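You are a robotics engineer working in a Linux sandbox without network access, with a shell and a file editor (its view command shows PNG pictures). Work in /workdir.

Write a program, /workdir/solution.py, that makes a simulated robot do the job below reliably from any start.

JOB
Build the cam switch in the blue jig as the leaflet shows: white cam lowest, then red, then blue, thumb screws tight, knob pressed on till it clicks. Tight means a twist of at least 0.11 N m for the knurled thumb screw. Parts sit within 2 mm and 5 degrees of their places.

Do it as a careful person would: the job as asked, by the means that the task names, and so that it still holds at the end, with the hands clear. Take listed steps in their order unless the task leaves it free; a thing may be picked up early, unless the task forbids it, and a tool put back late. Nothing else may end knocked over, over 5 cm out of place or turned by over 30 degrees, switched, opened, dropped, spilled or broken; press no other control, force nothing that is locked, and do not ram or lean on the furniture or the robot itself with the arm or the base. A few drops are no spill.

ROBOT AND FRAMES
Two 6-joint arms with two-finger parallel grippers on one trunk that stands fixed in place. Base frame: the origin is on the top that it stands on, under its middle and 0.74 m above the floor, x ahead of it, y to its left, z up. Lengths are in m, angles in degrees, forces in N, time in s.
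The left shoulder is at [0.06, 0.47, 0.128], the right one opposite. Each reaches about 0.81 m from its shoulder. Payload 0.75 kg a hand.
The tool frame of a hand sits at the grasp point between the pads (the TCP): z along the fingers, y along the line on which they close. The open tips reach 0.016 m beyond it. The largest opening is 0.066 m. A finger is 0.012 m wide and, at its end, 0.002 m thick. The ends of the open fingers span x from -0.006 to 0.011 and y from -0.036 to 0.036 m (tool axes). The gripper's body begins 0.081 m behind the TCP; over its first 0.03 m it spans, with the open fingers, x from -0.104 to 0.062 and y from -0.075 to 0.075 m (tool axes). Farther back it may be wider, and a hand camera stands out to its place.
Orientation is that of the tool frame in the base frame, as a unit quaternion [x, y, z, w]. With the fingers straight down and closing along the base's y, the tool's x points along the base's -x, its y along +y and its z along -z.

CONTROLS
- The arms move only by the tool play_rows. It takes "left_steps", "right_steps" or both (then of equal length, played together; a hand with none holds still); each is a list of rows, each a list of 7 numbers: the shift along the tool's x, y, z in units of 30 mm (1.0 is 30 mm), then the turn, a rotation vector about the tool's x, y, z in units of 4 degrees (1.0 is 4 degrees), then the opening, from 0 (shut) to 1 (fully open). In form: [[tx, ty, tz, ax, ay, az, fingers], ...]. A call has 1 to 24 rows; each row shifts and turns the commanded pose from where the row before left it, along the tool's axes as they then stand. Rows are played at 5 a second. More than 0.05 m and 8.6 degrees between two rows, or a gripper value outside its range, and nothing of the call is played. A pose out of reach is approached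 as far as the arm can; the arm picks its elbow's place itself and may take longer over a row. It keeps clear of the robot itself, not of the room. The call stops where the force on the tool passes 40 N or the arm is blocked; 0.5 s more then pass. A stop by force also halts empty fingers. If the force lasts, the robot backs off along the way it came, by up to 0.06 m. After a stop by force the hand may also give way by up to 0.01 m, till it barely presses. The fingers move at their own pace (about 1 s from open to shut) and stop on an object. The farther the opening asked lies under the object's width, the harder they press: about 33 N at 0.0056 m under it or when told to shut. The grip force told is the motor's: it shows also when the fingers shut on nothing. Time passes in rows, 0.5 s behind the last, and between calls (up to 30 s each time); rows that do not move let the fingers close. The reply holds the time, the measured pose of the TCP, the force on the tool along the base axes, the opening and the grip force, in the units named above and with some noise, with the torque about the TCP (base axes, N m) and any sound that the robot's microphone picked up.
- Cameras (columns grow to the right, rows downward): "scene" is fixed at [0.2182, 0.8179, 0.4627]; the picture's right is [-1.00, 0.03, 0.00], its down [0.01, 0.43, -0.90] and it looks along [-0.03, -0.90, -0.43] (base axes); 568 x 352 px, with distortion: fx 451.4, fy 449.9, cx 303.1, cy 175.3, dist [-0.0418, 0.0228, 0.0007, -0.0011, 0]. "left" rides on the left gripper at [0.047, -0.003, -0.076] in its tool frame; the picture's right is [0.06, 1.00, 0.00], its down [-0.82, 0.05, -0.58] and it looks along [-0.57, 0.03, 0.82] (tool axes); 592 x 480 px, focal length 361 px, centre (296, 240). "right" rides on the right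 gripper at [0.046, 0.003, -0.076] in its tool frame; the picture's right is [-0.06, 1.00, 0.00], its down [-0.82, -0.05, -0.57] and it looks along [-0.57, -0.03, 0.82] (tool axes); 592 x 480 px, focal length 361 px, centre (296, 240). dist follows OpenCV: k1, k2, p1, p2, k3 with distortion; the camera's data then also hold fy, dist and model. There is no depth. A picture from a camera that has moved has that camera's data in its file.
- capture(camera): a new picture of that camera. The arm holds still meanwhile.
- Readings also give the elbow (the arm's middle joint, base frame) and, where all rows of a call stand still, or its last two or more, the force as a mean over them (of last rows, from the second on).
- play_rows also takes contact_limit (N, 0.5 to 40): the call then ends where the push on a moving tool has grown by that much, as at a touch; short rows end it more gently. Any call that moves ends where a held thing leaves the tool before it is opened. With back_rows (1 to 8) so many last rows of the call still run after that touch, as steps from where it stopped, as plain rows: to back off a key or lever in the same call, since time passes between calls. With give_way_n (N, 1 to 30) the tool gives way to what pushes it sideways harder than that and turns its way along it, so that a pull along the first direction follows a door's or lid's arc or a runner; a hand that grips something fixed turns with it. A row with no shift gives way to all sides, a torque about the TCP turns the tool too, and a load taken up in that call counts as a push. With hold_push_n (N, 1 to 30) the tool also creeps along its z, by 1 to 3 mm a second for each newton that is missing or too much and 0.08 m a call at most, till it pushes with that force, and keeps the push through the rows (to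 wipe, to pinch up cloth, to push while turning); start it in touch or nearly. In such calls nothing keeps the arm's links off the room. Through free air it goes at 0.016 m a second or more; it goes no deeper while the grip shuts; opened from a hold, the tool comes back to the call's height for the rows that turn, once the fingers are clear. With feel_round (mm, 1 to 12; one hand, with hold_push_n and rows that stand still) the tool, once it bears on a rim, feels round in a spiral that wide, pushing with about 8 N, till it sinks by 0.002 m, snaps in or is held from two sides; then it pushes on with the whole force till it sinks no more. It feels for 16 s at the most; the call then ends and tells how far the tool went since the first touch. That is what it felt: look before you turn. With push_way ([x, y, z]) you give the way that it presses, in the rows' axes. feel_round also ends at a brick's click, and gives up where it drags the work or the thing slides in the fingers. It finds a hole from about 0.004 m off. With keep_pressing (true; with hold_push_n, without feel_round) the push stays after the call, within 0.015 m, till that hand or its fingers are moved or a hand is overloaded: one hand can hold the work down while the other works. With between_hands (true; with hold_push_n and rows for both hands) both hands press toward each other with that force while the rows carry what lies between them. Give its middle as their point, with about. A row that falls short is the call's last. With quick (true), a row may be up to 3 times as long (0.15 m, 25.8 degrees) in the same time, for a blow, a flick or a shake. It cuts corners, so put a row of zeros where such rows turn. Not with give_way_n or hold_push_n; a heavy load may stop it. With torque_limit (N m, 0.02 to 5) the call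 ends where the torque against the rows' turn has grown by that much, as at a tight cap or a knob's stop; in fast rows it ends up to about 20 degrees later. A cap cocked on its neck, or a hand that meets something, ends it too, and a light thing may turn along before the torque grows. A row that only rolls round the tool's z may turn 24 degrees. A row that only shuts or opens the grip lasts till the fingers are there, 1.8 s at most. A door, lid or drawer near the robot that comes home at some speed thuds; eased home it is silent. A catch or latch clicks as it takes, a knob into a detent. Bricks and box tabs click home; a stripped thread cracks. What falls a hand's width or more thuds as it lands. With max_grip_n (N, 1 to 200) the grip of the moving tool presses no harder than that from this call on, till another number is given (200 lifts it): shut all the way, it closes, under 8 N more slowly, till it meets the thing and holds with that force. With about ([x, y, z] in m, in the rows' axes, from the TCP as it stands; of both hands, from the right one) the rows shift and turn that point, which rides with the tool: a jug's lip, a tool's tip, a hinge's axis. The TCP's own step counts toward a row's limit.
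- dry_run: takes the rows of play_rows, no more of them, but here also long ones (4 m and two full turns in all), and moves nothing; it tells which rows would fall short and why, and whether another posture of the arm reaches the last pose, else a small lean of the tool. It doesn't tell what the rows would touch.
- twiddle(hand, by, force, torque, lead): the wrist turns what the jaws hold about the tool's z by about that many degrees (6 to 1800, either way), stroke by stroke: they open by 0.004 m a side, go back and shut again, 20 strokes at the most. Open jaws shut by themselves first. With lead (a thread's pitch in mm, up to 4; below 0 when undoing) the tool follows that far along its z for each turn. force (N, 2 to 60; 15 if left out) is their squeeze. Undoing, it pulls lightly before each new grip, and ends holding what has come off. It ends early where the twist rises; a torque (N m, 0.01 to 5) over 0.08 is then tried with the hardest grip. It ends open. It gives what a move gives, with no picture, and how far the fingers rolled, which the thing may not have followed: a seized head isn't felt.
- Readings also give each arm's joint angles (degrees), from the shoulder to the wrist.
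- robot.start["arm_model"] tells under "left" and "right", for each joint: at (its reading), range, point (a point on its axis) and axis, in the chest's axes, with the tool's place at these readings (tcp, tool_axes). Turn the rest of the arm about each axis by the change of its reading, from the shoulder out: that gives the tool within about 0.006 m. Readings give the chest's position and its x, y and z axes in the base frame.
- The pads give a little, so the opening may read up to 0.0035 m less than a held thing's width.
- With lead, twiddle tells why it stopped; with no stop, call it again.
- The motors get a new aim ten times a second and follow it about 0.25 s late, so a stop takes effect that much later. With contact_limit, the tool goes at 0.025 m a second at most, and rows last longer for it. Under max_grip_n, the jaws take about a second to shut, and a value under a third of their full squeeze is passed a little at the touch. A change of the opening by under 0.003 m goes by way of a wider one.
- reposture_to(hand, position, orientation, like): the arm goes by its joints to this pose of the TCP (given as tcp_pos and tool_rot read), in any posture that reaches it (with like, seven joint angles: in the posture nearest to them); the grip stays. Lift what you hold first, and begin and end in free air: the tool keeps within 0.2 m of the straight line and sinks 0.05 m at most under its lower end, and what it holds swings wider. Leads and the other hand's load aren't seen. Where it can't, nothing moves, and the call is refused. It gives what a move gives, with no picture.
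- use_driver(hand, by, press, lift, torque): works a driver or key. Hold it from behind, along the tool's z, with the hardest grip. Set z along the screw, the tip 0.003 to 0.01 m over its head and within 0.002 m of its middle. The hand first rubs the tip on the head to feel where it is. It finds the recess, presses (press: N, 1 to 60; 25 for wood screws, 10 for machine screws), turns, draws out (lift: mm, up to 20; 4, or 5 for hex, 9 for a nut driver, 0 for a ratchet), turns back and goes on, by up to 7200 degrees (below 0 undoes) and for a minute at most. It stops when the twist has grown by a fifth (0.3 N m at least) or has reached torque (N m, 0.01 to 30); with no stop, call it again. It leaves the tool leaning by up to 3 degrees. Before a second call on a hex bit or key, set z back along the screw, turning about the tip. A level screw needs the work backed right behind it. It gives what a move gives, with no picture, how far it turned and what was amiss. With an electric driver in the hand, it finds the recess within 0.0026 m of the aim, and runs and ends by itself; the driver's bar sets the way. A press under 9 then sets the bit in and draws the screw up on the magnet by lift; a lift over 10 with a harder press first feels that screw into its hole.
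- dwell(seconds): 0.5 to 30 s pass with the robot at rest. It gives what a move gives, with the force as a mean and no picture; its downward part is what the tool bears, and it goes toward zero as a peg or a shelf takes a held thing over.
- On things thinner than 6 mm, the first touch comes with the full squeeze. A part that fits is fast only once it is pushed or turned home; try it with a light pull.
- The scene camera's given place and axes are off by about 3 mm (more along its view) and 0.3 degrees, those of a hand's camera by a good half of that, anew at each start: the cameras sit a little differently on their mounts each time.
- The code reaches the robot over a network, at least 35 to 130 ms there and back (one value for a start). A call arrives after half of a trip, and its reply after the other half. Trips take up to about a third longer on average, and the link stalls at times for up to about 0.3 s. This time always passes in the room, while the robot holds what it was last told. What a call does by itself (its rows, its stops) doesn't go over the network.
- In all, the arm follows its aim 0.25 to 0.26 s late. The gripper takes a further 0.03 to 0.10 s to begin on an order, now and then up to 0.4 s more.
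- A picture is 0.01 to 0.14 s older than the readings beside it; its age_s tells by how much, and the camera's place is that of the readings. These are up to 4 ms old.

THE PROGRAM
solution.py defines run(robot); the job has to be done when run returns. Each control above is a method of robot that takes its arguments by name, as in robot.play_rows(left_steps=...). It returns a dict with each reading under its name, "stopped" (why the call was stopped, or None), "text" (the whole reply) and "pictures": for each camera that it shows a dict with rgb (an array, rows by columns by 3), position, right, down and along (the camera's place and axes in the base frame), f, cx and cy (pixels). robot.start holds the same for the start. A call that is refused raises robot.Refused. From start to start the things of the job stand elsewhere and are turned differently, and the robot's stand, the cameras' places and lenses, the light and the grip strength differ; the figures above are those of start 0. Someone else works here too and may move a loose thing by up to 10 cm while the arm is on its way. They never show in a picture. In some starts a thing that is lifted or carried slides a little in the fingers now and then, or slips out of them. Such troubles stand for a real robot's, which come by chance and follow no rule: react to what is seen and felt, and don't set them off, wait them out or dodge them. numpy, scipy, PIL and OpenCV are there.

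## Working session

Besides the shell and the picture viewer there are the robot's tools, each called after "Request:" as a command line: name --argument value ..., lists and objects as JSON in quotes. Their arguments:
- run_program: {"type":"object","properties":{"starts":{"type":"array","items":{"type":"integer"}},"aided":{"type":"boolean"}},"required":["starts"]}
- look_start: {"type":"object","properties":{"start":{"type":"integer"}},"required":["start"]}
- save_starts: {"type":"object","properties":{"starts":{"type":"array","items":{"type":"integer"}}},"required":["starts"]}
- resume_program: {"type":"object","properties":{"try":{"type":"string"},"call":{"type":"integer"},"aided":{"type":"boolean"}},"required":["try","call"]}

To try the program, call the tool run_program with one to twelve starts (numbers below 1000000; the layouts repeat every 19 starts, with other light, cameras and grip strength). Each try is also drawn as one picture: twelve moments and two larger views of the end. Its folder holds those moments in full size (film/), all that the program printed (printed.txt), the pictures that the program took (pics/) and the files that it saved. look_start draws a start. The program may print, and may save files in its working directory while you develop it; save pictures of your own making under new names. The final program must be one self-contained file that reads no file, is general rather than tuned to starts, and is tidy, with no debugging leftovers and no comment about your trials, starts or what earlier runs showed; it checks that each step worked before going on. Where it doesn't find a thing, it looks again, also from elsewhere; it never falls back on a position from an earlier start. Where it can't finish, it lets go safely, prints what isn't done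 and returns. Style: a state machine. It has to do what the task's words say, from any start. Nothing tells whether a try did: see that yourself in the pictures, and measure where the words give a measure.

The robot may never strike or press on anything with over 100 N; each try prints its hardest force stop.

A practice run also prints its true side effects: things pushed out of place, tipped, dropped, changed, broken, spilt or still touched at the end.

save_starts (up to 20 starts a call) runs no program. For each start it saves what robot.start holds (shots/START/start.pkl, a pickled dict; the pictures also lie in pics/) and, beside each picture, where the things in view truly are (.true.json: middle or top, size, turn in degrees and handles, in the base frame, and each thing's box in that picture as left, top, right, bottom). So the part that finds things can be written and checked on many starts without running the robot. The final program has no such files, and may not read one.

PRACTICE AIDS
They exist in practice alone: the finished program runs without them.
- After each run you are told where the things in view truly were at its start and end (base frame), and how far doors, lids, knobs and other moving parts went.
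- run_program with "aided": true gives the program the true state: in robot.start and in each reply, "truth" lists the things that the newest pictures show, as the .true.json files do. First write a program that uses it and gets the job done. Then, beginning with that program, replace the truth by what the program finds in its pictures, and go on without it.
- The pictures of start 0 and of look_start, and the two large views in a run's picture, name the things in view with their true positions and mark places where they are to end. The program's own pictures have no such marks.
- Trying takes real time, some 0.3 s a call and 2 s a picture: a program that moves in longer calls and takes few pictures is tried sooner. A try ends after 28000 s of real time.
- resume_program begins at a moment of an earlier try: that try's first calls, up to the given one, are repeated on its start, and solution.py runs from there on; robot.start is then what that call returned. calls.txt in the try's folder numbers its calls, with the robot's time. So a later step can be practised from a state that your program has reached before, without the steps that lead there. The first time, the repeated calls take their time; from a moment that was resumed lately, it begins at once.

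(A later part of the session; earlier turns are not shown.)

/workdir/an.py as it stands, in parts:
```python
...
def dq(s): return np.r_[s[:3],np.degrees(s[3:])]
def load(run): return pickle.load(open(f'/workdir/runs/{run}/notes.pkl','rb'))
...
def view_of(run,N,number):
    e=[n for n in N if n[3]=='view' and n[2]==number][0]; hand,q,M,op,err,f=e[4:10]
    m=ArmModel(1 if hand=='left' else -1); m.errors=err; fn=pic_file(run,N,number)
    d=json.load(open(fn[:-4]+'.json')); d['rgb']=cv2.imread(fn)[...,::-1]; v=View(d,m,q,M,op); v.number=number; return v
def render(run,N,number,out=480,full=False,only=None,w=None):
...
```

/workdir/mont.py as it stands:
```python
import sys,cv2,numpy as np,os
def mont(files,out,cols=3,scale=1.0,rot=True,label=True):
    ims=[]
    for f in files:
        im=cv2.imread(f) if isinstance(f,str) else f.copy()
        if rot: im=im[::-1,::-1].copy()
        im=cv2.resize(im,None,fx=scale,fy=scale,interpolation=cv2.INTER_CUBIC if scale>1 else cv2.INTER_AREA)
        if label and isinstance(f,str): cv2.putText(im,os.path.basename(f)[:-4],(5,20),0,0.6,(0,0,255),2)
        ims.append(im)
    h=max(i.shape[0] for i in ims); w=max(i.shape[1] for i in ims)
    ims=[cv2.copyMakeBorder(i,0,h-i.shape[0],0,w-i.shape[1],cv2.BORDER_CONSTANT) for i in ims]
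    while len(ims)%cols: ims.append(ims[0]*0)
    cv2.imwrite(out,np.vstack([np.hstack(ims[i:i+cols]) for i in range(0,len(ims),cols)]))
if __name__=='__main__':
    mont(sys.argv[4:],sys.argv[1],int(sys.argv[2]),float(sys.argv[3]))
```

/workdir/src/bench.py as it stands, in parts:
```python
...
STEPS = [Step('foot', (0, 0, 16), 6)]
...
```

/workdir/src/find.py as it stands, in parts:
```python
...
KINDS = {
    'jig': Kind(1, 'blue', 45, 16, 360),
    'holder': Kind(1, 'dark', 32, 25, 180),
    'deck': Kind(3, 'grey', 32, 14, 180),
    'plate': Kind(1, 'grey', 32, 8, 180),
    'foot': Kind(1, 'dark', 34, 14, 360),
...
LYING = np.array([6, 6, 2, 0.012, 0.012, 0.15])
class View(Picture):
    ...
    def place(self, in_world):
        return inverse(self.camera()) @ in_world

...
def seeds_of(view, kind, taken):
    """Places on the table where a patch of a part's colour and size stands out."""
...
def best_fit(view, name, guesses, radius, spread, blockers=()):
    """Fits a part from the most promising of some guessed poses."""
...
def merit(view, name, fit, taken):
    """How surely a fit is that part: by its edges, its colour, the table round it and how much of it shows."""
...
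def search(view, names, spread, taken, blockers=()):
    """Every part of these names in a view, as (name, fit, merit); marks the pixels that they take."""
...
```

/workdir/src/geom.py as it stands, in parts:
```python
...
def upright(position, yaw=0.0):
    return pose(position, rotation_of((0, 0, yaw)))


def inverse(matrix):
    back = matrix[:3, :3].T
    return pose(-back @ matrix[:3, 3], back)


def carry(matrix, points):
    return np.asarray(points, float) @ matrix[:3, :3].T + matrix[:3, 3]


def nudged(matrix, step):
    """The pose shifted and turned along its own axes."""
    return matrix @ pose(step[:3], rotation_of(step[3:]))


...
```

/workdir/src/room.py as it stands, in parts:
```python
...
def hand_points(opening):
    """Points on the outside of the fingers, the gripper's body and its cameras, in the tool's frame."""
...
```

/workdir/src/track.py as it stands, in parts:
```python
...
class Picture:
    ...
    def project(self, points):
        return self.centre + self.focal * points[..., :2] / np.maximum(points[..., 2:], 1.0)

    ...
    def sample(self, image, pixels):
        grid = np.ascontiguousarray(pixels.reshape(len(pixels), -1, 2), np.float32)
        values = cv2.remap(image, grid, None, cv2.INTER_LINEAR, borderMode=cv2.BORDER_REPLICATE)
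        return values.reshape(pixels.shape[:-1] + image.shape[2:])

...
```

Request:
run_program --starts '[0,3,12,14,15,16]'

```text
start 0: the program ran to its end; ended at 137 s after 59 calls; force stops 0; side effects: none; picture: runs/016_start0/film.png
truly, at the start (base frame, m): switch foot middle [0.183, -0.086, 0.014], turned 89.0 degrees; contact deck middle [0.175, -0.185, 0.012], turned 73.0 degrees; white cam middle [0.254, 0.0, 0.013], turned 81.0 degrees; contact bridge middle [0.204, -0.018, 0.007], turned 70.0 degrees; contact bridge middle [0.262, 0.074, 0.007], turned 55.0 degrees; contact deck middle [0.087, -0.296, 0.012], turned 94.0 degrees; red cam middle [0.303, 0.023, 0.013], turned 92.0 degrees; contact bridge middle [0.199, 0.116, 0.007], turned 118.0 degrees; contact bridge middle [0.186, 0.174, 0.007], turned 83.0 degrees; contact deck middle [0.001, -0.157, 0.012], turned 82.0 degrees; blue cam middle [0.313, 0.126, 0.013], turned -177.0 degrees; contact bridge middle [0.142, 0.166, 0.007], turned 109.0 degrees; contact bridge middle [0.153, 0.248, 0.007], turned 54.0 degrees; detent housing middle [0.296, -0.182, 0.01], turned 75.0 degrees; star wheel middle [0.295, 0.268, 0.02], turned 87.0 degrees; front plate middle [-0.022, -0.256, 0.007], turned 86.0 degrees
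truly, at the end (base frame, m): switch foot middle [0.183, -0.086, 0.014], turned 89.0 degrees; contact deck middle [0.175, -0.185, 0.012], turned 73.0 degrees; white cam middle [0.254, 0.0, 0.013], turned 81.0 degrees; contact bridge middle [0.204, -0.018, 0.007], turned 70.0 degrees; contact bridge middle [0.262, 0.074, 0.007], turned 55.0 degrees; contact deck middle [0.087, -0.296, 0.012], turned 94.0 degrees; red cam middle [0.303, 0.023, 0.013], turned 92.0 degrees; contact bridge middle [0.199, 0.116, 0.007], turned 118.0 degrees; contact bridge middle [0.186, 0.174, 0.007], turned 83.0 degrees; contact deck middle [0.001, -0.157, 0.012], turned 82.0 degrees; blue cam middle [0.313, 0.126, 0.013], turned -177.0 degrees; contact bridge middle [0.142, 0.166, 0.007], turned 109.0 degrees; contact bridge middle [0.153, 0.248, 0.007], turned 54.0 degrees; detent housing middle [0.296, -0.182, 0.01], turned 75.0 degrees; star wheel middle [0.295, 0.268, 0.02], turned 87.0 degrees; front plate middle [-0.022, -0.256, 0.007], turned 86.0 degrees
Not done: foot, deck, bridge, bridge, white cam, deck, bridge, bridge, red cam, deck, bridge, bridge, blue cam, housing, star wheel, plate, screw, screw, dial ring, knob
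['give_up', 0]

start 3: the program ran to its end; ended at 137 s after 59 calls; force stops 0; side effects: none; picture: runs/016_start3/film.png
truly, at the start (base frame, m): switch foot middle [0.048, 0.156, 0.014], turned -68.0 degrees; contact deck middle [0.15, 0.199, 0.012], turned -97.0 degrees; white cam middle [-0.008, -0.083, 0.013], turned -102.0 degrees; contact bridge middle [0.259, -0.071, 0.007], turned -121.0 degrees; contact deck middle [0.128, 0.306, 0.012], turned -66.0 degrees; red cam middle [0.121, -0.033, 0.013], turned -97.0 degrees; contact bridge middle [0.169, -0.084, 0.007], turned -119.0 degrees; contact deck middle [0.251, 0.122, 0.012], turned -50.0 degrees; blue cam middle [-0.018, -0.13, 0.013], turned -36.0 degrees; detent housing middle [0.036, 0.286, 0.01], turned -73.0 degrees; star wheel middle [0.05, -0.28, 0.02], turned -54.0 degrees; front plate middle [0.237, 0.262, 0.007], turned -96.0 degrees; dial ring middle [0.207, -0.31, 0.005], turned -79.0 degrees; knurled thumb screw middle [0.251, -0.121, 0.054], turned -90.0 degrees; knurled thumb screw middle [0.251, -0.169, 0.054], turned -90.0 degrees; bar knob middle [0.308, -0.278, 0.014], turned -57.0 degrees
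truly, at the end (base frame, m): switch foot middle [0.048, 0.156, 0.014], turned -68.0 degrees; contact deck middle [0.15, 0.199, 0.012], turned -97.0 degrees; white cam middle [-0.008, -0.083, 0.013], turned -102.0 degrees; contact bridge middle [0.083, -0.118, 0.007], turned -61.0 degrees; contact bridge middle [0.259, -0.071, 0.007], turned -121.0 degrees; contact deck middle [0.128, 0.306, 0.012], turned -66.0 degrees; red cam middle [0.121, -0.033, 0.013], turned -97.0 degrees; contact bridge middle [0.169, -0.084, 0.007], turned -119.0 degrees; contact bridge middle [0.064, -0.071, 0.007], turned -58.0 degrees; contact deck middle [0.251, 0.122, 0.012], turned -50.0 degrees; blue cam middle [-0.018, -0.13, 0.013], turned -36.0 degrees; detent housing middle [0.036, 0.286, 0.01], turned -73.0 degrees; star wheel middle [0.05, -0.28, 0.02], turned -54.0 degrees; front plate middle [0.237, 0.262, 0.007], turned -96.0 degrees; dial ring middle [0.207, -0.31, 0.005], turned -79.0 degrees; knurled thumb screw middle [0.251, -0.121, 0.054], turned -90.0 degrees
Not done: foot, deck, bridge, bridge, white cam, deck, bridge, bridge, red cam, deck, bridge, bridge, blue cam, housing, star wheel, plate, screw, screw, dial ring, knob
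['give_up', 0]

start 12: the program ran to its end; ended at 542 s after 527 calls; force stops 0; side effects: none; picture: runs/016_start12/film.png
truly, at the start (base frame, m): switch foot middle [0.001, 0.162, 0.014], turned -79.0 degrees; contact deck middle [0.145, 0.166, 0.012], turned -96.0 degrees; white cam middle [0.012, -0.105, 0.013], turned -63.0 degrees; contact bridge middle [0.128, -0.008, 0.007], turned -115.0 degrees; contact bridge middle [0.255, -0.017, 0.007], turned -87.0 degrees; contact deck middle [0.175, 0.3, 0.012], turned -51.0 degrees; red cam middle [0.131, -0.131, 0.013], turned -91.0 degrees; contact bridge middle [0.106, -0.076, 0.007], turned -87.0 degrees; contact bridge middle [0.176, -0.128, 0.007], turned -78.0 degrees; contact deck middle [0.271, 0.073, 0.012], turned -72.0 degrees; blue cam middle [0.078, -0.161, 0.013], turned -47.0 degrees; contact bridge middle [0.146, -0.27, 0.007], turned -87.0 degrees; contact bridge middle [0.146, -0.192, 0.007], turned -64.0 degrees; detent housing middle [0.016, 0.272, 0.01], turned -76.0 degrees; star wheel middle [-0.006, -0.282, 0.02], turned -72.0 degrees; front plate middle [0.27, 0.317, 0.007], turned -115.0 degrees
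truly, at the end (base frame, m): switch foot middle [0.19, 0.02, 0.03], turned -90.0 degrees; contact deck middle [0.19, 0.02, 0.064], turned -90.0 degrees; white cam middle [0.19, 0.02, 0.05], turned -91.0 degrees; contact bridge middle [0.128, -0.008, 0.007], turned -115.0 degrees; contact deck middle [0.19, 0.02, 0.046], turned -90.0 degrees; red cam middle [0.131, -0.131, 0.013], turned -91.0 degrees; contact bridge middle [0.176, -0.128, 0.007], turned -78.0 degrees; contact deck middle [0.271, 0.073, 0.012], turned -72.0 degrees; blue cam middle [0.078, -0.161, 0.013], turned -47.0 degrees; contact bridge middle [0.19, -0.001, 0.062], turned -90.0 degrees; contact bridge middle [0.19, 0.041, 0.062], turned -90.0 degrees; detent housing middle [0.016, 0.272, 0.01], turned -76.0 degrees; star wheel middle [-0.006, -0.282, 0.02], turned -72.0 degrees; front plate middle [0.27, 0.317, 0.007], turned -115.0 degrees; dial ring middle [0.068, -0.279, 0.005], turned -22.0 degrees; knurled thumb screw middle [0.251, -0.121, 0.054], turned -90.0 degrees
Not done: bridge, red cam, deck, bridge, bridge, blue cam, housing, star wheel, plate, screw, screw, dial ring, knob
['give_up', 7]

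start 14: the program ran to its end; ended at 965 s after 1376 calls; force stops 0; side effects: none; picture: runs/016_start14/film.png
truly, at the start (base frame, m): switch foot middle [0.209, -0.057, 0.014], turned 95.0 degrees; contact deck middle [0.158, -0.182, 0.012], turned 59.0 degrees; white cam middle [0.326, 0.026, 0.013], turned 120.0 degrees; contact bridge middle [0.21, 0.101, 0.007], turned 109.0 degrees; contact bridge middle [0.268, 0.018, 0.007], turned 120.0 degrees; contact deck middle [0.117, -0.307, 0.012], turned 95.0 degrees; red cam middle [0.163, 0.052, 0.013], turned 60.0 degrees; contact bridge middle [0.218, 0.032, 0.007], turned 82.0 degrees; contact bridge middle [0.072, 0.07, 0.007], turned 110.0 degrees; contact deck middle [0.04, -0.146, 0.012], turned 124.0 degrees; blue cam middle [0.217, 0.236, 0.013], turned 131.0 degrees; contact bridge middle [0.151, 0.094, 0.007], turned 87.0 degrees; contact bridge middle [0.121, 0.183, 0.007], turned 105.0 degrees; detent housing middle [0.274, -0.161, 0.01], turned 57.0 degrees; star wheel middle [0.162, 0.353, 0.02], turned 83.0 degrees; front plate middle [0.031, -0.286, 0.007], turned 68.0 degrees
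truly, at the end (base frame, m): switch foot middle [0.11, -0.02, 0.03], turned 90.0 degrees; contact deck middle [0.11, -0.02, 0.063], turned 90.0 degrees; contact deck middle [0.11, -0.02, 0.046], turned 90.0 degrees; contact deck middle [0.11, -0.02, 0.081], turned 90.0 degrees; detent housing middle [0.11, -0.02, 0.097], turned 90.0 degrees; star wheel middle [0.11, -0.02, 0.11], turned 90.0 degrees; front plate middle [0.11, -0.02, 0.109], turned -90.0 degrees; dial ring middle [0.234, 0.306, 0.005], turned 129.0 degrees; knurled thumb screw middle [0.049, 0.121, 0.054], turned 90.0 degrees; knurled thumb screw middle [0.049, 0.169, 0.054], turned 90.0 degrees; bar knob middle [0.082, 0.237, 0.014], turned 113.0 degrees; leaflet middle [-0.212, -0.022, 0.133], turned 85.0 degrees
Not done: screw, screw, dial ring, knob
['give_up', 16]

start 15: the program ran to its end; ended at 903 s after 1334 calls; force stops 1, the hardest at 40 N; side effects: none; picture: runs/016_start15/film.png
truly, at the start (base frame, m): switch foot middle [0.3, -0.042, 0.014], turned 101.0 degrees; contact deck middle [0.193, -0.154, 0.012], turned 82.0 degrees; white cam middle [0.228, -0.038, 0.013], turned 120.0 degrees; contact bridge middle [0.226, 0.006, 0.007], turned 73.0 degrees; contact bridge middle [0.127, 0.097, 0.007], turned 103.0 degrees; contact deck middle [0.149, -0.241, 0.012], turned 104.0 degrees; red cam middle [0.275, 0.133, 0.013], turned 94.0 degrees; contact bridge middle [0.109, 0.215, 0.007], turned 93.0 degrees; contact bridge middle [0.273, 0.059, 0.007], turned 86.0 degrees; contact deck middle [0.053, -0.144, 0.012], turned 110.0 degrees; blue cam middle [0.215, 0.254, 0.013], turned 171.0 degrees; contact bridge middle [0.194, 0.207, 0.007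], turned 86.0 degrees; contact bridge middle [0.179, 0.15, 0.007], turned 58.0 degrees; detent housing middle [0.282, -0.183, 0.01], turned 70.0 degrees; star wheel middle [0.301, 0.274, 0.02], turned 129.0 degrees; front plate middle [0.045, -0.276, 0.007], turned 111.0 degrees
truly, at the end (base frame, m): switch foot middle [0.11, -0.02, 0.03], turned 90.0 degrees; contact deck middle [0.11, -0.02, 0.082], turned 89.0 degrees; contact deck middle [0.11, -0.02, 0.046], turned 89.0 degrees; contact bridge middle [0.109, -0.041, 0.08], turned 88.0 degrees; contact deck middle [0.11, -0.02, 0.064], turned 89.0 degrees; blue cam middle [0.109, -0.019, 0.086], turned 90.0 degrees; contact bridge middle [0.111, 0.001, 0.08], turned 89.0 degrees; detent housing middle [0.279, -0.196, 0.01], turned 77.0 degrees; star wheel middle [0.301, 0.274, 0.02], turned 129.0 degrees; front plate middle [0.045, -0.276, 0.007], turned 111.0 degrees; dial ring middle [0.073, 0.265, 0.005], turned 133.0 degrees; knurled thumb screw middle [0.049, 0.121, 0.054], turned 90.0 degrees; knurled thumb screw middle [0.049, 0.169, 0.054], turned 90.0 degrees; bar knob middle [-0.022, 0.243, 0.014], turned 92.0 degrees
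Not done: housing, star wheel, plate, screw, screw, dial ring, knob
['give_up', 13]

start 16: the program ran to its end; ended at 950 s after 1355 calls; force stops 0; side effects: none; picture: runs/016_start16/film.png
truly, at the start (base frame, m): switch foot middle [0.282, -0.117, 0.014], turned 128.0 degrees; contact deck middle [0.173, -0.125, 0.012], turned 76.0 degrees; white cam middle [0.253, 0.091, 0.013], turned 97.0 degrees; contact bridge middle [0.297, 0.046, 0.007], turned 68.0 degrees; contact bridge middle [0.187, 0.064, 0.007], turned 60.0 degrees; contact deck middle [0.133, -0.295, 0.012], turned 85.0 degrees; red cam middle [0.304, 0.118, 0.013], turned 91.0 degrees; contact bridge middle [0.222, 0.145, 0.007], turned 63.0 degrees; contact bridge middle [0.14, 0.182, 0.007], turned 80.0 degrees; contact deck middle [0.033, -0.21, 0.012], turned 94.0 degrees; blue cam middle [0.317, 0.212, 0.013], turned 165.0 degrees; contact bridge middle [0.218, 0.216, 0.007], turned 65.0 degrees; contact bridge middle [0.069, 0.21, 0.007], turned 86.0 degrees; detent housing middle [0.284, -0.266, 0.01], turned 96.0 degrees; star wheel middle [0.26, 0.305, 0.02], turned 81.0 degrees; front plate middle [0.043, -0.302, 0.007], turned 56.0 degrees
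truly, at the end (base frame, m): switch foot middle [0.11, -0.02, 0.03], turned 90.0 degrees; contact deck middle [0.11, -0.02, 0.063], turned 89.0 degrees; contact deck middle [0.11, -0.02, 0.046], turned 90.0 degrees; contact deck middle [0.11, -0.019, 0.081], turned 89.0 degrees; detent housing middle [0.11, -0.019, 0.097], turned 90.0 degrees; star wheel middle [0.11, -0.019, 0.11], turned 89.0 degrees; front plate middle [0.11, -0.019, 0.109], turned 90.0 degrees; dial ring middle [0.177, 0.321, 0.005], turned 145.0 degrees; knurled thumb screw middle [0.049, 0.121, 0.054], turned 90.0 degrees; knurled thumb screw middle [0.049, 0.169, 0.054], turned 90.0 degrees; bar knob middle [0.023, 0.284, 0.014], turned 128.0 degrees; leaflet middle [-0.186, -0.098, 0.133], turned 82.0 degrees
Not done: screw, screw, dial ring, knob
['give_up', 16]
```

```bash
cd /workdir && export OMP_NUM_THREADS=1; for s in 0 3; do python an.py 016_start$s 0-0 | tail -4| cut -c1-400; done; python an.py 016_start12 7-7 | cut -c1-500;  python an.py 016_start14 16-16 | cut -c1-400;  python an.py 016_start15 13-13 | cut -c1-400
```

```text
[0 choose t116 c52] cost 33.4 right foot at [184. -90.] tilt 15 w58 o66.0
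[0 approach t116 c54]
[0 choose t127 c57]
[0 give_up t127 c59]
[0 choose t115 c52] cost 14.3 left foot at [ 49. 152.] tilt 0 w58 o66.0
[0 approach t115 c54]
[0 choose t126 c57]
[0 give_up t126 c59]

[7 choose t499 c493] cost 7.9 right bridge at [ 151. -187.] tilt 0 w24 o36
[7 approach t499 c495]
[7 grasp t509 c498] s1.6@12 s0.2 sink23.3>22.7F3 grip 22.8 26.9 [-0.2  0.2  0.6  0.2 -0.5 -0.4] #505held 0.79/85[ 0.1 -0.   0.   0.1 -0.6 -0.3]
[7 bring t520 c505] #508held 0.70/86[-0.1 -0.   0.1 -0.   0.   0.3] #508stack 0.71/636
[7 align t526 c509] #510held 0.73/85[ 0.1  0.1 -0.1  0.  -0.1  0.1] #510stack 0.67/510 s0.3@1 s0.3@1 s1.3 s0.9 s1.6 s0.8 s0.6 s0.2 #517held 0.71/85[ 0.   0.  -0.  -0.  -0.1  0.2] #517stack 0.65/524 s0.3@5
[7 insert t531 c517] sink67.1>66.5F3 sink64.8>64.4F6 sink62.4>64.2F7 inserted 8.9 9.6 #521held 0.63/85[ 0.2  0.  -0.   0.   0.  -0.2] #521stack 0.64/486
[7 release t535 c521]
[7 check t542 c526] #527stack 0.72/1859 #527placed 0.67/57[-0.2 -0.2  5.2  0.8 -2.9  0.3]
[7 give_up t542 c527]

[16 choose t890 c1056]
[16 give_up t890 c1376]

[13 choose t826 c1187] cost 37.7 right housing at [ 279. -183.] tilt 45 w58 o66.0
[13 approach t857 c1307]
[13 grasp t865 c1311] s3.3@22 s3.0 s1.9 s2.7 s1.0 sink17.4>27.0F22 sink14.4>27.1F24 grip 49.0 28.1 [ -8.3  -1.7 -10.2   0.8  -1.5  -2.2]
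[13 let_go t878 c1320]
[13 choose t882 c1322] cost 9.5 right housing at [ 280. -184.] tilt 0 w58 o66.0
[13 approach t882 c1324]
[13 choose t889 c1327] cost 9.5 right housing at [ 280. -184.] tilt 0 w58 o66.0
[13 approach t889 c1329]
[13 choose t896 c1332]
[13 give_up t896 c1334]
```

```bash
cd /workdir && export OMP_NUM_THREADS=1; python an.py 016_start0 0-0 | cut -c1-500 | head -8;  python an.py 016_start3 0-0 | cut -c1-300 | grep approach; cat > _a.py <<'E'
from an import *
from collections import Counter
import re
for r in ('016_start14','016_start15'):
    N,C=load(r); S=[n for n in N if n[3]=='state']+[('',0,len(C))]
    for a,b in zip(S,S[1:]):
        T=[(len(list(c[1].values())[0]),list(c[1])[0][0],c[2]['text']) for c in C[a[2]:b[2]] if c[0]=='dry_run' and c[2] and 'short' in c[2]['text']]
        if T: print(r[4:],a[:2],len(T),Counter((h,n,re.search(r'\((row \d+: [^;]*)',t)[1][:40]) for n,h,t in T).most_common(4))
E
python _a.py | cut -c1-330
```

```text
 mount 0.99[-1.2  1.6  0.6] mount 0.98[-0.9  0.7  1.9]
[0 survey t0 c0] key[ 13. -11.] key[ 18. -12.] key[18. -7.]
[0 calibrate t23 c22] #29stack 0.88/1281 #32stack 0.87/1316 #37stack 0.85/1281 #40stack 0.82/1319 key[ 13. -11.] key[ 18. -12.] key[18. -7.] key[2. 5.] key[ 5. -1.] key[ 9. -5.] key[ 9. -1.] key[ 9. -4.]
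[0 choose t69 c42] cost 33.4 right foot at [184. -90.] tilt 15 w58 o66.0
[0 approach t69 c44]
[0 choose t104 c47] cost 33.4 right foot at [184. -90.] tilt 15 w58 o66.0
[0 approach t104 c49]
[0 choose t116 c52] cost 33.4 right foot at [184. -90.] tilt 15 w58 o66.0
[0 approach t69 c44]
[0 approach t104 c49]
[0 approach t115 c54]
start14 ('choose', 2) 12 [(('l', 13, 'row 10: the arm would meet the other arm'), 12)]
start14 ('choose', 3) 9 [(('l', 14, 'row 10: the arm would meet the other arm'), 4), (('l', 21, 'row 18: the arm would meet the other arm'), 3), (('l', 14, 'row 9: the arm would meet the other arm'), 2)]
start14 ('choose', 4) 6 [(('l', 13, 'row 10: the arm would meet the other arm'), 3), (('l', 13, 'row 11: the arm would meet the other arm'), 3)]
start14 ('choose', 6) 6 [(('l', 13, 'row 10: the arm would meet the other arm'), 6)]
start14 ('choose', 7) 30 [(('l', 14, 'row 10: the arm would meet the other arm'), 24), (('l', 14, 'row 11: the arm would meet the other arm'), 6)]
start14 ('choose', 8) 3 [(('l', 13, 'row 11: the arm would meet the other arm'), 3)]
start14 ('choose', 10) 63 [(('l', 13, 'row 10: the arm would meet the other arm'), 33), (('l', 13, 'row 11: the arm would meet the other arm'), 15), (('l', 13, 'row 13: the arm would meet the other arm'), 12), (('l', 13, 'row 9: the arm would meet the other arm'), 3)]
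start14 ('choose', 13) 126 [(('r', 12, 'row 9: the arm would meet the other arm'), 29), (('r', 12, 'row 10: the arm would meet the other arm'), 26), (('r', 12, 'row 11: the arm would meet the other arm'), 24), (('r', 13, 'row 10: the arm would meet the other arm'), 18)]
start14 ('release', 13) 1 [(('l', 3, "row 3: the arm would meet the robot's bo"), 1)]
start14 ('choose', 15) 123 [(('r', 12, 'row 9: the arm would meet the other arm'), 25), (('r', 12, 'row 10: the arm would meet the other arm'), 12), (('r', 18, "row 10: the arm would meet the robot's b"), 12), (('r', 13, 'row 10: the arm would meet the other arm'), 8)]
start14 ('choose', 16) 240 [(('l', 13, 'row 13: the arm would meet the other arm'), 126), (('l', 13, 'row 9: the arm would meet the other arm'), 54), (('l', 13, 'row 10: the arm would meet the other arm'), 48), (('l', 13, 'row 11: the arm would meet the other arm'), 12)]
start15 ('choose', 2) 15 [(('l', 13, 'row 10: the arm would meet the other arm'), 10), (('l', 13, 'row 9: the arm would meet the other arm'), 5)]
start15 ('choose', 3) 21 [(('l', 14, 'row 10: the arm would meet the other arm'), 12), (('l', 14, 'row 9: the arm would meet the other arm'), 6), (('l', 21, 'row 18: the arm would meet the other arm'), 3)]
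start15 ('choose', 6) 69 [(('l', 13, 'row 10: the arm would meet the other arm'), 50), (('l', 13, 'row 9: the arm would meet the other arm'), 16), (('l', 21, 'row 17: the arm would meet the other arm'), 3)]
start15 ('choose', 7) 78 [(('l', 14, 'row 10: the arm would meet the other arm'), 64), (('l', 14, 'row 11: the arm would meet the other arm'), 14)]
start15 ('choose', 8) 36 [(('l', 13, 'row 11: the arm would meet the other arm'), 16), (('l', 13, 'row 10: the arm would meet the other arm'), 12), (('l', 13, 'row 12: the arm would meet the other arm'), 8)]
start15 ('choose', 9) 30 [(('r', 12, 'row 10: the arm would meet the other arm'), 15), (('r', 13, 'row 10: the arm would meet the other arm'), 8), (('r', 12, 'row 11: the arm would meet the other arm'), 3), (('r', 12, 'row 12: the arm would meet the other arm'), 3)]
start15 ('choose', 10) 153 [(('l', 13, 'row 10: the arm would meet the other arm'), 122), (('l', 13, 'row 11: the arm would meet the other arm'), 20), (('l', 13, 'row 9: the arm would meet the other arm'), 11)]
start15 ('choose', 11) 120 [(('l', 14, 'row 11: the arm would meet the other arm'), 62), (('l', 14, 'row 10: the arm would meet the other arm'), 32), (('l', 14, 'row 12: the arm would meet the other arm'), 23), (('l', 14, 'row 14: the arm would meet the other arm'), 3)]
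start15 ('choose', 13) 87 [(('r', 12, 'row 10: the arm would meet the other arm'), 43), (('r', 12, 'row 9: the arm would meet the other arm'), 19), (('r', 13, 'row 10: the arm would meet the other arm'), 8), (('r', 12, 'row 11: the arm would meet the other arm'), 6)]
```

```bash
cd /workdir && export OMP_NUM_THREADS=1; cat > _a.py <<'E'
from an import *
ims=[]
for r in ('016_start0','016_start3'):
    N,C=load(r); print([(n[4],round(n[8],2),round(n[11])) for n in N if n[3]=='fit' and n[5]==47],[n for n in N if n[3]=='keyed' and n[0]=='approach'][:1])
    ims.append(render(r,N,47,420,True)); v=view_of(r,N,47); taken=np.zeros_like(v.free); kind=KINDS['foot']
    for seed in seeds_of(v,kind,taken)[:3]:
        f=best_fit(v,'foot',[v.place(upright((*seed,0),t)) for t in np.radians(np.arange(0,360,10))],14,LYING); print(seed,f.score,f.count,merit(v,'foot',f,taken))
r='016_start12';N,C=load(r); ims.append(render(r,N,527,420,w=110,only=('placed',)))
cv2.imwrite('v/a.png',np.hstack(ims))
E
python _a.py | cut -c1-330
```

```text
[('blue cam', 0.88, 51), ('bridge', 0.82, 48), ('bridge', 0.81, 47), ('bridge', 0.79, 43), ('white cam', 0.8, 43), ('bridge', 0.81, 42), ('bridge', 0.75, 37), ('bridge', 0.67, 26)] []
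[ 66.1 116.9] 0.34894089506682785 494.35064063562567 0.0
[ 182.1 -105.1] 0.40026580960745634 662.5903142838775 0.0
[360.1 216.9] 0.5013957329392764 558.2179843310588 0.0
[('red cam', 0.8, 40), ('bridge', 0.75, 32), ('bridge', 0.7, 30), ('bridge', 0.63, 19)] []
[26.4 26.4] 0.15714245765706697 510.7156762354699 0.0
[ 44.4 168.4] 0.37130390365790905 725.9464188431148 0.0
[ 42.4 -73.6] 0.2274263977237929 635.029666182176 0.0
```

View /workdir/v/a.png

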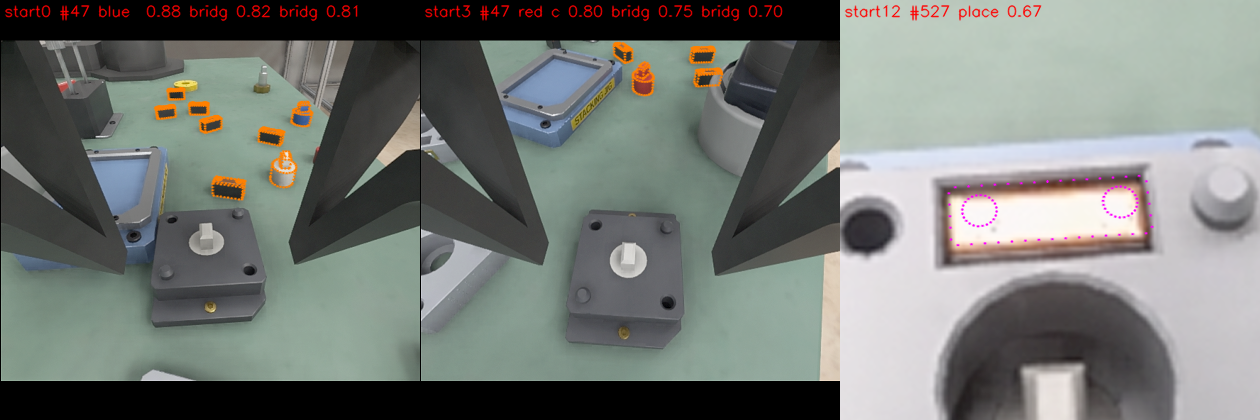

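```bash
cd /workdir && export OMP_NUM_THREADS=1; cat > st.py <<'E'
"""st.py RUN: per-step summary over all starts of a run"""
from an import *
from collections import defaultdict
D=defaultdict(lambda:defaultdict(list)); odd=[]
for r in sorted(glob.glob(f'runs/{sys.argv[1]}_start*')):
    r=r[5:]
    try: N,C=load(r)
    except Exception: continue
    for n in N:
        if n[1]>=len(STEPS): continue
        nm=STEPS[n[1]].name.split()[-1]; d=D[nm]
        if n[3]=='fit':
            if n[4]=='near': d['near'].append(np.r_[100*n[8],dq(n[11])[[0,1,2,5]]])
            if n[4]=='held' and n[0]=='grasp': d['held0'].append(np.r_[100*n[8],dq(n[11])[[0,2,4]]])
            if n[4]=='held' and n[0] in('bring','align'): d['held'].append([100*n[8],np.linalg.norm(n[11][:3])])
            if n[4]=='stack' and n[0] in('bring','align'): d['stack'].append(np.r_[100*n[8],n[9],dq(n[11])[[0,1,2]]])
            if n[4]=='placed': d['placed'].append(np.r_[100*n[8],dq(n[11])[[0,1,2,5]]])
        if n[3]=='inserted': d['ins'].append([n[4]-n[5]])
        if n[3]=='grip': d['grip'].append([n[4]])
        if n[3]=='doubt' and n[0]!='insert': odd.append(f'{r[9:]}/{n[1]}{n[0][:2]} {n[4]:.2f} {n[5]:.2f} {dq(n[6])[[0,2,4]]}')
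f=lambda x:f'{x:.0f}' if abs(x)>=10 else f'{x:.1f}'
for nm,d in D.items():
    print(nm.upper(),' | '.join(f'{k}({len(v)}) '+' '.join(f'{f(a)}..{f(b)}' for a,b in zip(np.min(v,0),np.max(v,0))) for k,v in d.items()))
print('doubts',len(odd),'; '.join(odd[:int(sys.argv[2]) if len(sys.argv)>2 else 12]))
E
python st.py 016; for s in 14 15 16; do python an.py 016_start$s | grep -E "^\[[0-9]+ align" | sed 's/#[0-9]*[a-z]* [0-9./]*\(\[[^]]*\]\)\?//g' | cut -c1-150 | awk 'length>75' | head -5; done
```

```text
FOOT near(4) 67..83 -0.0..0.3 -0.2..0.3 0.0..0.3 -0.0..0.1 | grip(4) 57..57 | held0(4) 67..78 0.2..0.6 -0.0..1.2 -0.2..-0.1 | held(11) 57..78 0.0..0.1 | stack(11) 75..92 41..256 -0.3..0.5 -0.6..0.9 -0.7..0.1 | ins(4) 0.4..0.7 | placed(4) 65..79 -0.2..-0.0 -0.3..0.5 0.9..1.8 -0.1..0.4
DECK near(11) 64..85 -0.4..0.6 -0.1..0.2 -0.2..0.2 -0.1..0.1 | grip(11) 57..58 | held0(11) 64..84 -0.9..1.0 -0.2..1.7 -0.5..0.4 | held(29) 63..85 0.0..0.1 | stack(29) 49..80 154..542 -0.7..1.1 -0.7..1.1 -0.7..0.8 | ins(11) -0.0..1.0 | placed(11) 61..83 -1.0..0.6 -0.3..0.3 0.6..1.8 -0.6..0.1
BRIDGE near(23) 68..90 -0.8..0.2 -1.1..0.4 0.1..1.2 -1.1..0.2 | grip(23) 0.0..23 | held0(22) 69..90 -1.1..1.4 -0.6..5.9 -1.1..1.4 | held(68) 62..90 0.0..0.8 | stack(68) 59..79 447..1448 -0.7..2.0 -1.2..1.3 -0.5..1.4 | ins(22) -1.4..0.8 | placed(22) 56..93 -0.4..0.3 -0.5..0.5 -2.0..5.2 -3.1..2.5
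CAM near(10) 65..82 -0.5..0.4 -0.5..0.4 0.1..0.8 -1.1..0.6 | grip(10) 5.6..6.2 | held0(10) 67..84 -0.7..1.5 -0.0..0.5 -0.3..0.3 | held(25) 68..82 0.0..0.3 | stack(25) 57..81 564..1050 -1.0..1.7 -0.9..1.3 -0.8..0.8 | ins(10) -1.6..-0.5 | placed(10) 64..84 -0.6..0.3 -0.3..0.2 -1.9..0.2 -0.9..1.9
HOUSING near(3) 60..72 -0.0..0.7 -0.1..0.1 -0.7..0.2 -0.0..0.0 | grip(3) 49..58 | held0(2) 66..72 0.1..0.3 0.0..0.6 -0.7..-0.1 | held(7) 65..74 0.1..0.1 | stack(7) 61..67 291..444 -1.9..0.6 -0.2..1.0 -0.0..0.9 | ins(2) -0.3..0.0 | placed(2) 69..72 -0.1..0.2 -0.1..0.9 0.2..0.6 -0.2..0.5
WHEEL near(2) 77..80 -0.1..-0.1 -0.1..0.0 0.1..0.1 0.1..0.2 | grip(2) 6.0..6.1 | held0(2) 77..81 -0.8..-0.1 0.1..0.6 -0.1..0.3 | held(6) 68..77 0.1..0.2 | stack(6) 64..74 615..959 -0.8..-0.1 -0.4..0.8 -0.1..0.2 | ins(2) 0.4..0.7 | placed(2) 70..73 0.1..1.2 -0.3..0.3 0.8..1.9 -0.8..-0.0
PLATE near(2) 78..81 0.2..0.9 0.1..0.2 -0.0..0.0 -0.1..-0.0 | grip(2) 57..57 | held0(2) 71..82 0.0..0.0 0.0..0.2 -0.2..0.3 | held(9) 74..83 0.0..0.1 | stack(9) 52..79 635..1031 -1.0..0.2 -0.7..0.3 -1.0..0.3 | ins(2) 1.2..1.2 | placed(2) 79..85 -0.8..-0.3 -0.3..-0.1 1.4..1.8 -0.1..-0.1
SCREW 
doubts 4 15/0br 0.57 0.57 [-0.1  0.   0.1]; 15/0al 0.60 0.60 [-0.1  0.1  0.1]; 15/2al 0.55 0.71 [-0.8  0.3  2.8]; 15/10gr 0.36 0.78 [-0.4  5.9 -1.1]
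[5 align t343 c245]   s1.4@6 s1.4@6 s0.7 s0.6 s1.4 s1.1 s0.9 s1.2 s0.3   s0.3@7
[13 align t710 c787]   s1.1@6 s1.1@6 s0.9 s0.8 s0.8 s0.8 s0.8 s0.8 s0.8 s0.8   s0.9@6 s0.9@6 s1.1 s0.0   s0.5@6
[15 align t847 c1010]   s2.4@7 s2.4@7 s1.2 s0.2 s0.4 s1.3 s0.2   s1.0@5 s1.0@5 s0.6 s0.9 s0.8 s0.7 s0.7 s0.7 s0.7 s0.7   s1.6@4 s1.6@4 s0.4 s1.0 s0.3 
[2 align t229 c146] doubt 0.5 0.7 [-0.8  0.1  0.3  0.   0.   0. ]   s1.1@5 s1.1@5 s0.3 s0.6 s0.9 s1.5 s0.3   s0.2@4
[4 align t314 c236]   s1.3@9 s1.3@9 s0.6 s1.0 s0.9 s0.8 s0.6 s0.4   s0.7@10 s0.7@10 s0.4   s0.4@10
[11 align t771 c1133]   s1.6@9 s1.6@9 s1.1 s0.8 s0.7 s1.2 s1.7 s1.2 s0.7 s1.0   s1.0@4 s1.0@4 s0.2   s0.2@4
[0 align t123 c59]   s1.5@8 s1.5@8 s0.7 s1.9 s1.3 s1.6 s0.7 s0.6 s0.7 s0.6   s0.4@6
[3 align t288 c160]   s1.0@8 s1.0@8 s0.6 s0.3   s0.7@8 s0.7@8 s0.9 s0.2   s0.3@7
[6 align t419 c322]   s1.3@10 s1.3@10 s0.8 s0.8 s1.0 s0.7 s0.5 s0.5   s0.6@10
[14 align t780 c845]   s1.1@5 s1.1@5 s1.0 s1.0 s1.1 s1.2 s1.4 s0.8 s0.6 s0.5   s0.6@5
[15 align t857 c1012]   s0.8@3 s0.8@3 s0.4 s0.4 s1.5 s1.2 s0.5 s0.6 s0.3   s0.3@4
```

```bash
cd /workdir && export OMP_NUM_THREADS=1; for s in 12 14 15 16; do python an.py 016_start$s | grep -B2 -A3 "grip 0.0" | cut -c1-260; done; cat > _a.py <<'E'
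from an import *
out=[]
for r in ['016_start%d'%s for s in (12,14,15,16)]+['014_start%d'%s for s in (3,14)]:
    N,C=load(r); o=[]
    for i,n in enumerate(N):
        if n[3]=='fit' and n[4]=='placed' and n[6][0][0]=='contacts':
            v=view_of(r,N,n[5]); g=n[7]@inverse(nudged(I,n[11]))
            P=np.array([(x,y,12.8) for x in np.linspace(-2.8,2.8,7) for y in np.linspace(-5,5,9)]); px=v.project(carry(g,P)); rgb=v.sample(v.tone,px)
            o.append('%.2f(%d,%d,%d)'%(((v.sample(v.colours['copper'].astype(np.uint8),px)>0)|(rgb[:,0]>235)).mean(),*np.median(rgb,0)))
    print(r,*o)
E
python _a.py
```

```text
[11 choose t691 c942] cost 54.3 left bridge at [104. 216.] tilt 45 w10 o22
[11 approach t731 c1106]
[11 grasp t736 c1109] s1.6@18 s0.3 sink19.4>30.9F34 stopped stopped in row 1 (left hand): the force on the tool passed its limit at 40 N (the readings are from after the stop); the commanded pose is now the measured one [] sink16.4>31.4F3 grip 0.0 21.3 [  5.4 
[11 let_go t746 c1115]
[11 choose t749 c1117] cost 17.1 left bridge at [103. 213.] tilt 15 w24 o36
[11 approach t751 c1120]
016_start12 1.00(150,89,56) 1.00(136,78,48) 0.43(233,227,203) 1.00(249,244,233)
016_start14 1.00(177,105,63) 1.00(188,112,68) 1.00(193,119,72) 1.00(107,60,32) 1.00(135,76,44) 1.00(135,77,45)
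016_start15 1.00(157,95,59) 1.00(153,92,56) 1.00(101,58,34) 1.00(103,60,35) 1.00(103,60,36) 1.00(226,186,140)
016_start16 1.00(249,254,253) 1.00(254,254,253) 1.00(254,254,252) 1.00(254,254,253) 1.00(248,254,253) 1.00(254,254,253)
014_start3 1.00(225,147,94) 0.00(28,27,29)
014_start14 1.00(252,180,116) 0.00(33,32,33)
```

```bash
cd /workdir && export OMP_NUM_THREADS=1; cat > _a.py <<'E'
from an import *
N,C=load('016_start15')
for n in N:
    if n[3]=='plan' and n[1] in(11,13): T=n[7]@n[8]; P=carry(T,hand_points(n[10])); print(n[1],n[5],'x axis up',T[2,0].round(2),T[:3,3],'lowest',np.sort(P[:,2])[[0,20,40]], 'cam',carry(T,[(-104,0,-88),(62,0,-72),(33,0,-80),(-33,0,-80)]))
print([(i,c[2]['time'],c[2]['left_wrist_torque'],c[2]['left_wrist_force']) for i,c in enumerate(C[1109:1116],1109) if c[0]=='play_rows'])
E
python _a.py; ls runs/016_start15/film
```

```text
11 left x axis up 0.71 [124.5 217.9  18.9] lowest [ 4.8  8.7 12.5] cam [[259.6 230.9   7.6]
 [131.5 218.6 113.7]
 [157.6 221.1  98.8]
 [204.  225.6  52.2]]
11 left x axis up -0.26 [103.1 213.6  23.6] lowest [ 4.8  9.7 15. ] cam [[109.1 136.2 135.5]
 [ 97.1 291.9  77. ]
 [ 99.1 266.   92.3]
 [104.  202.5 109.4]]
13 right x axis up 0.71 [ 268.2 -179.2   16.9] lowest [ 2.8  6.7 10.5] cam [[ 140.4 -133.3    5.6]
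 [ 261.6 -176.8  111.7]
 [ 236.9 -168.    96.8]
 [ 193.  -152.2   50.2]]
13 right x axis up 0.0 [ 280.9 -180.9   21. ] lowest [ 4.   8.1 12.1] cam [[ 316.3  -83.1  109. ]
 [ 259.7 -239.2   93. ]
 [ 269.6 -211.9  101. ]
 [ 292.1 -149.9  101. ]]
13 right x axis up 0.0 [ 280.9 -180.9   21. ] lowest [ 4.   8.1 12.1] cam [[ 316.3  -83.1  109. ]
 [ 259.7 -239.2   93. ]
 [ 269.6 -211.9  101. ]
 [ 292.1 -149.9  101. ]]
[(1109, 740.8, [0.17, 0.25, -0.18], [3.9, -3.5, 1.3]), (1111, 741.8, [-0.12, -0.32, 0.03], [-4.8, 5.5, 0.8]), (1112, 743.2, [-0.55, -0.32, 0.13], [-3.9, 10.6, 33.6]), (1113, 744.3, [-0.21, -0.29, 0.14], [-0.2, 1.4, 2.7]), (1114, 745.5, [-0.13, -0.19, 0.12], [-3.0, 2.9, 1.1]), (1115, 746.7, [0.04, 0.28, -0.11], [2.3, -4.1, 0.3])]
00_0s.png
01_24s.png
02_54s.png
03_124s.png
04_170s.png
05_220s.png
06_285s.png
07_358s.png
08_448s.png
09_621s.png
10_765s.png
11_903s.png
```

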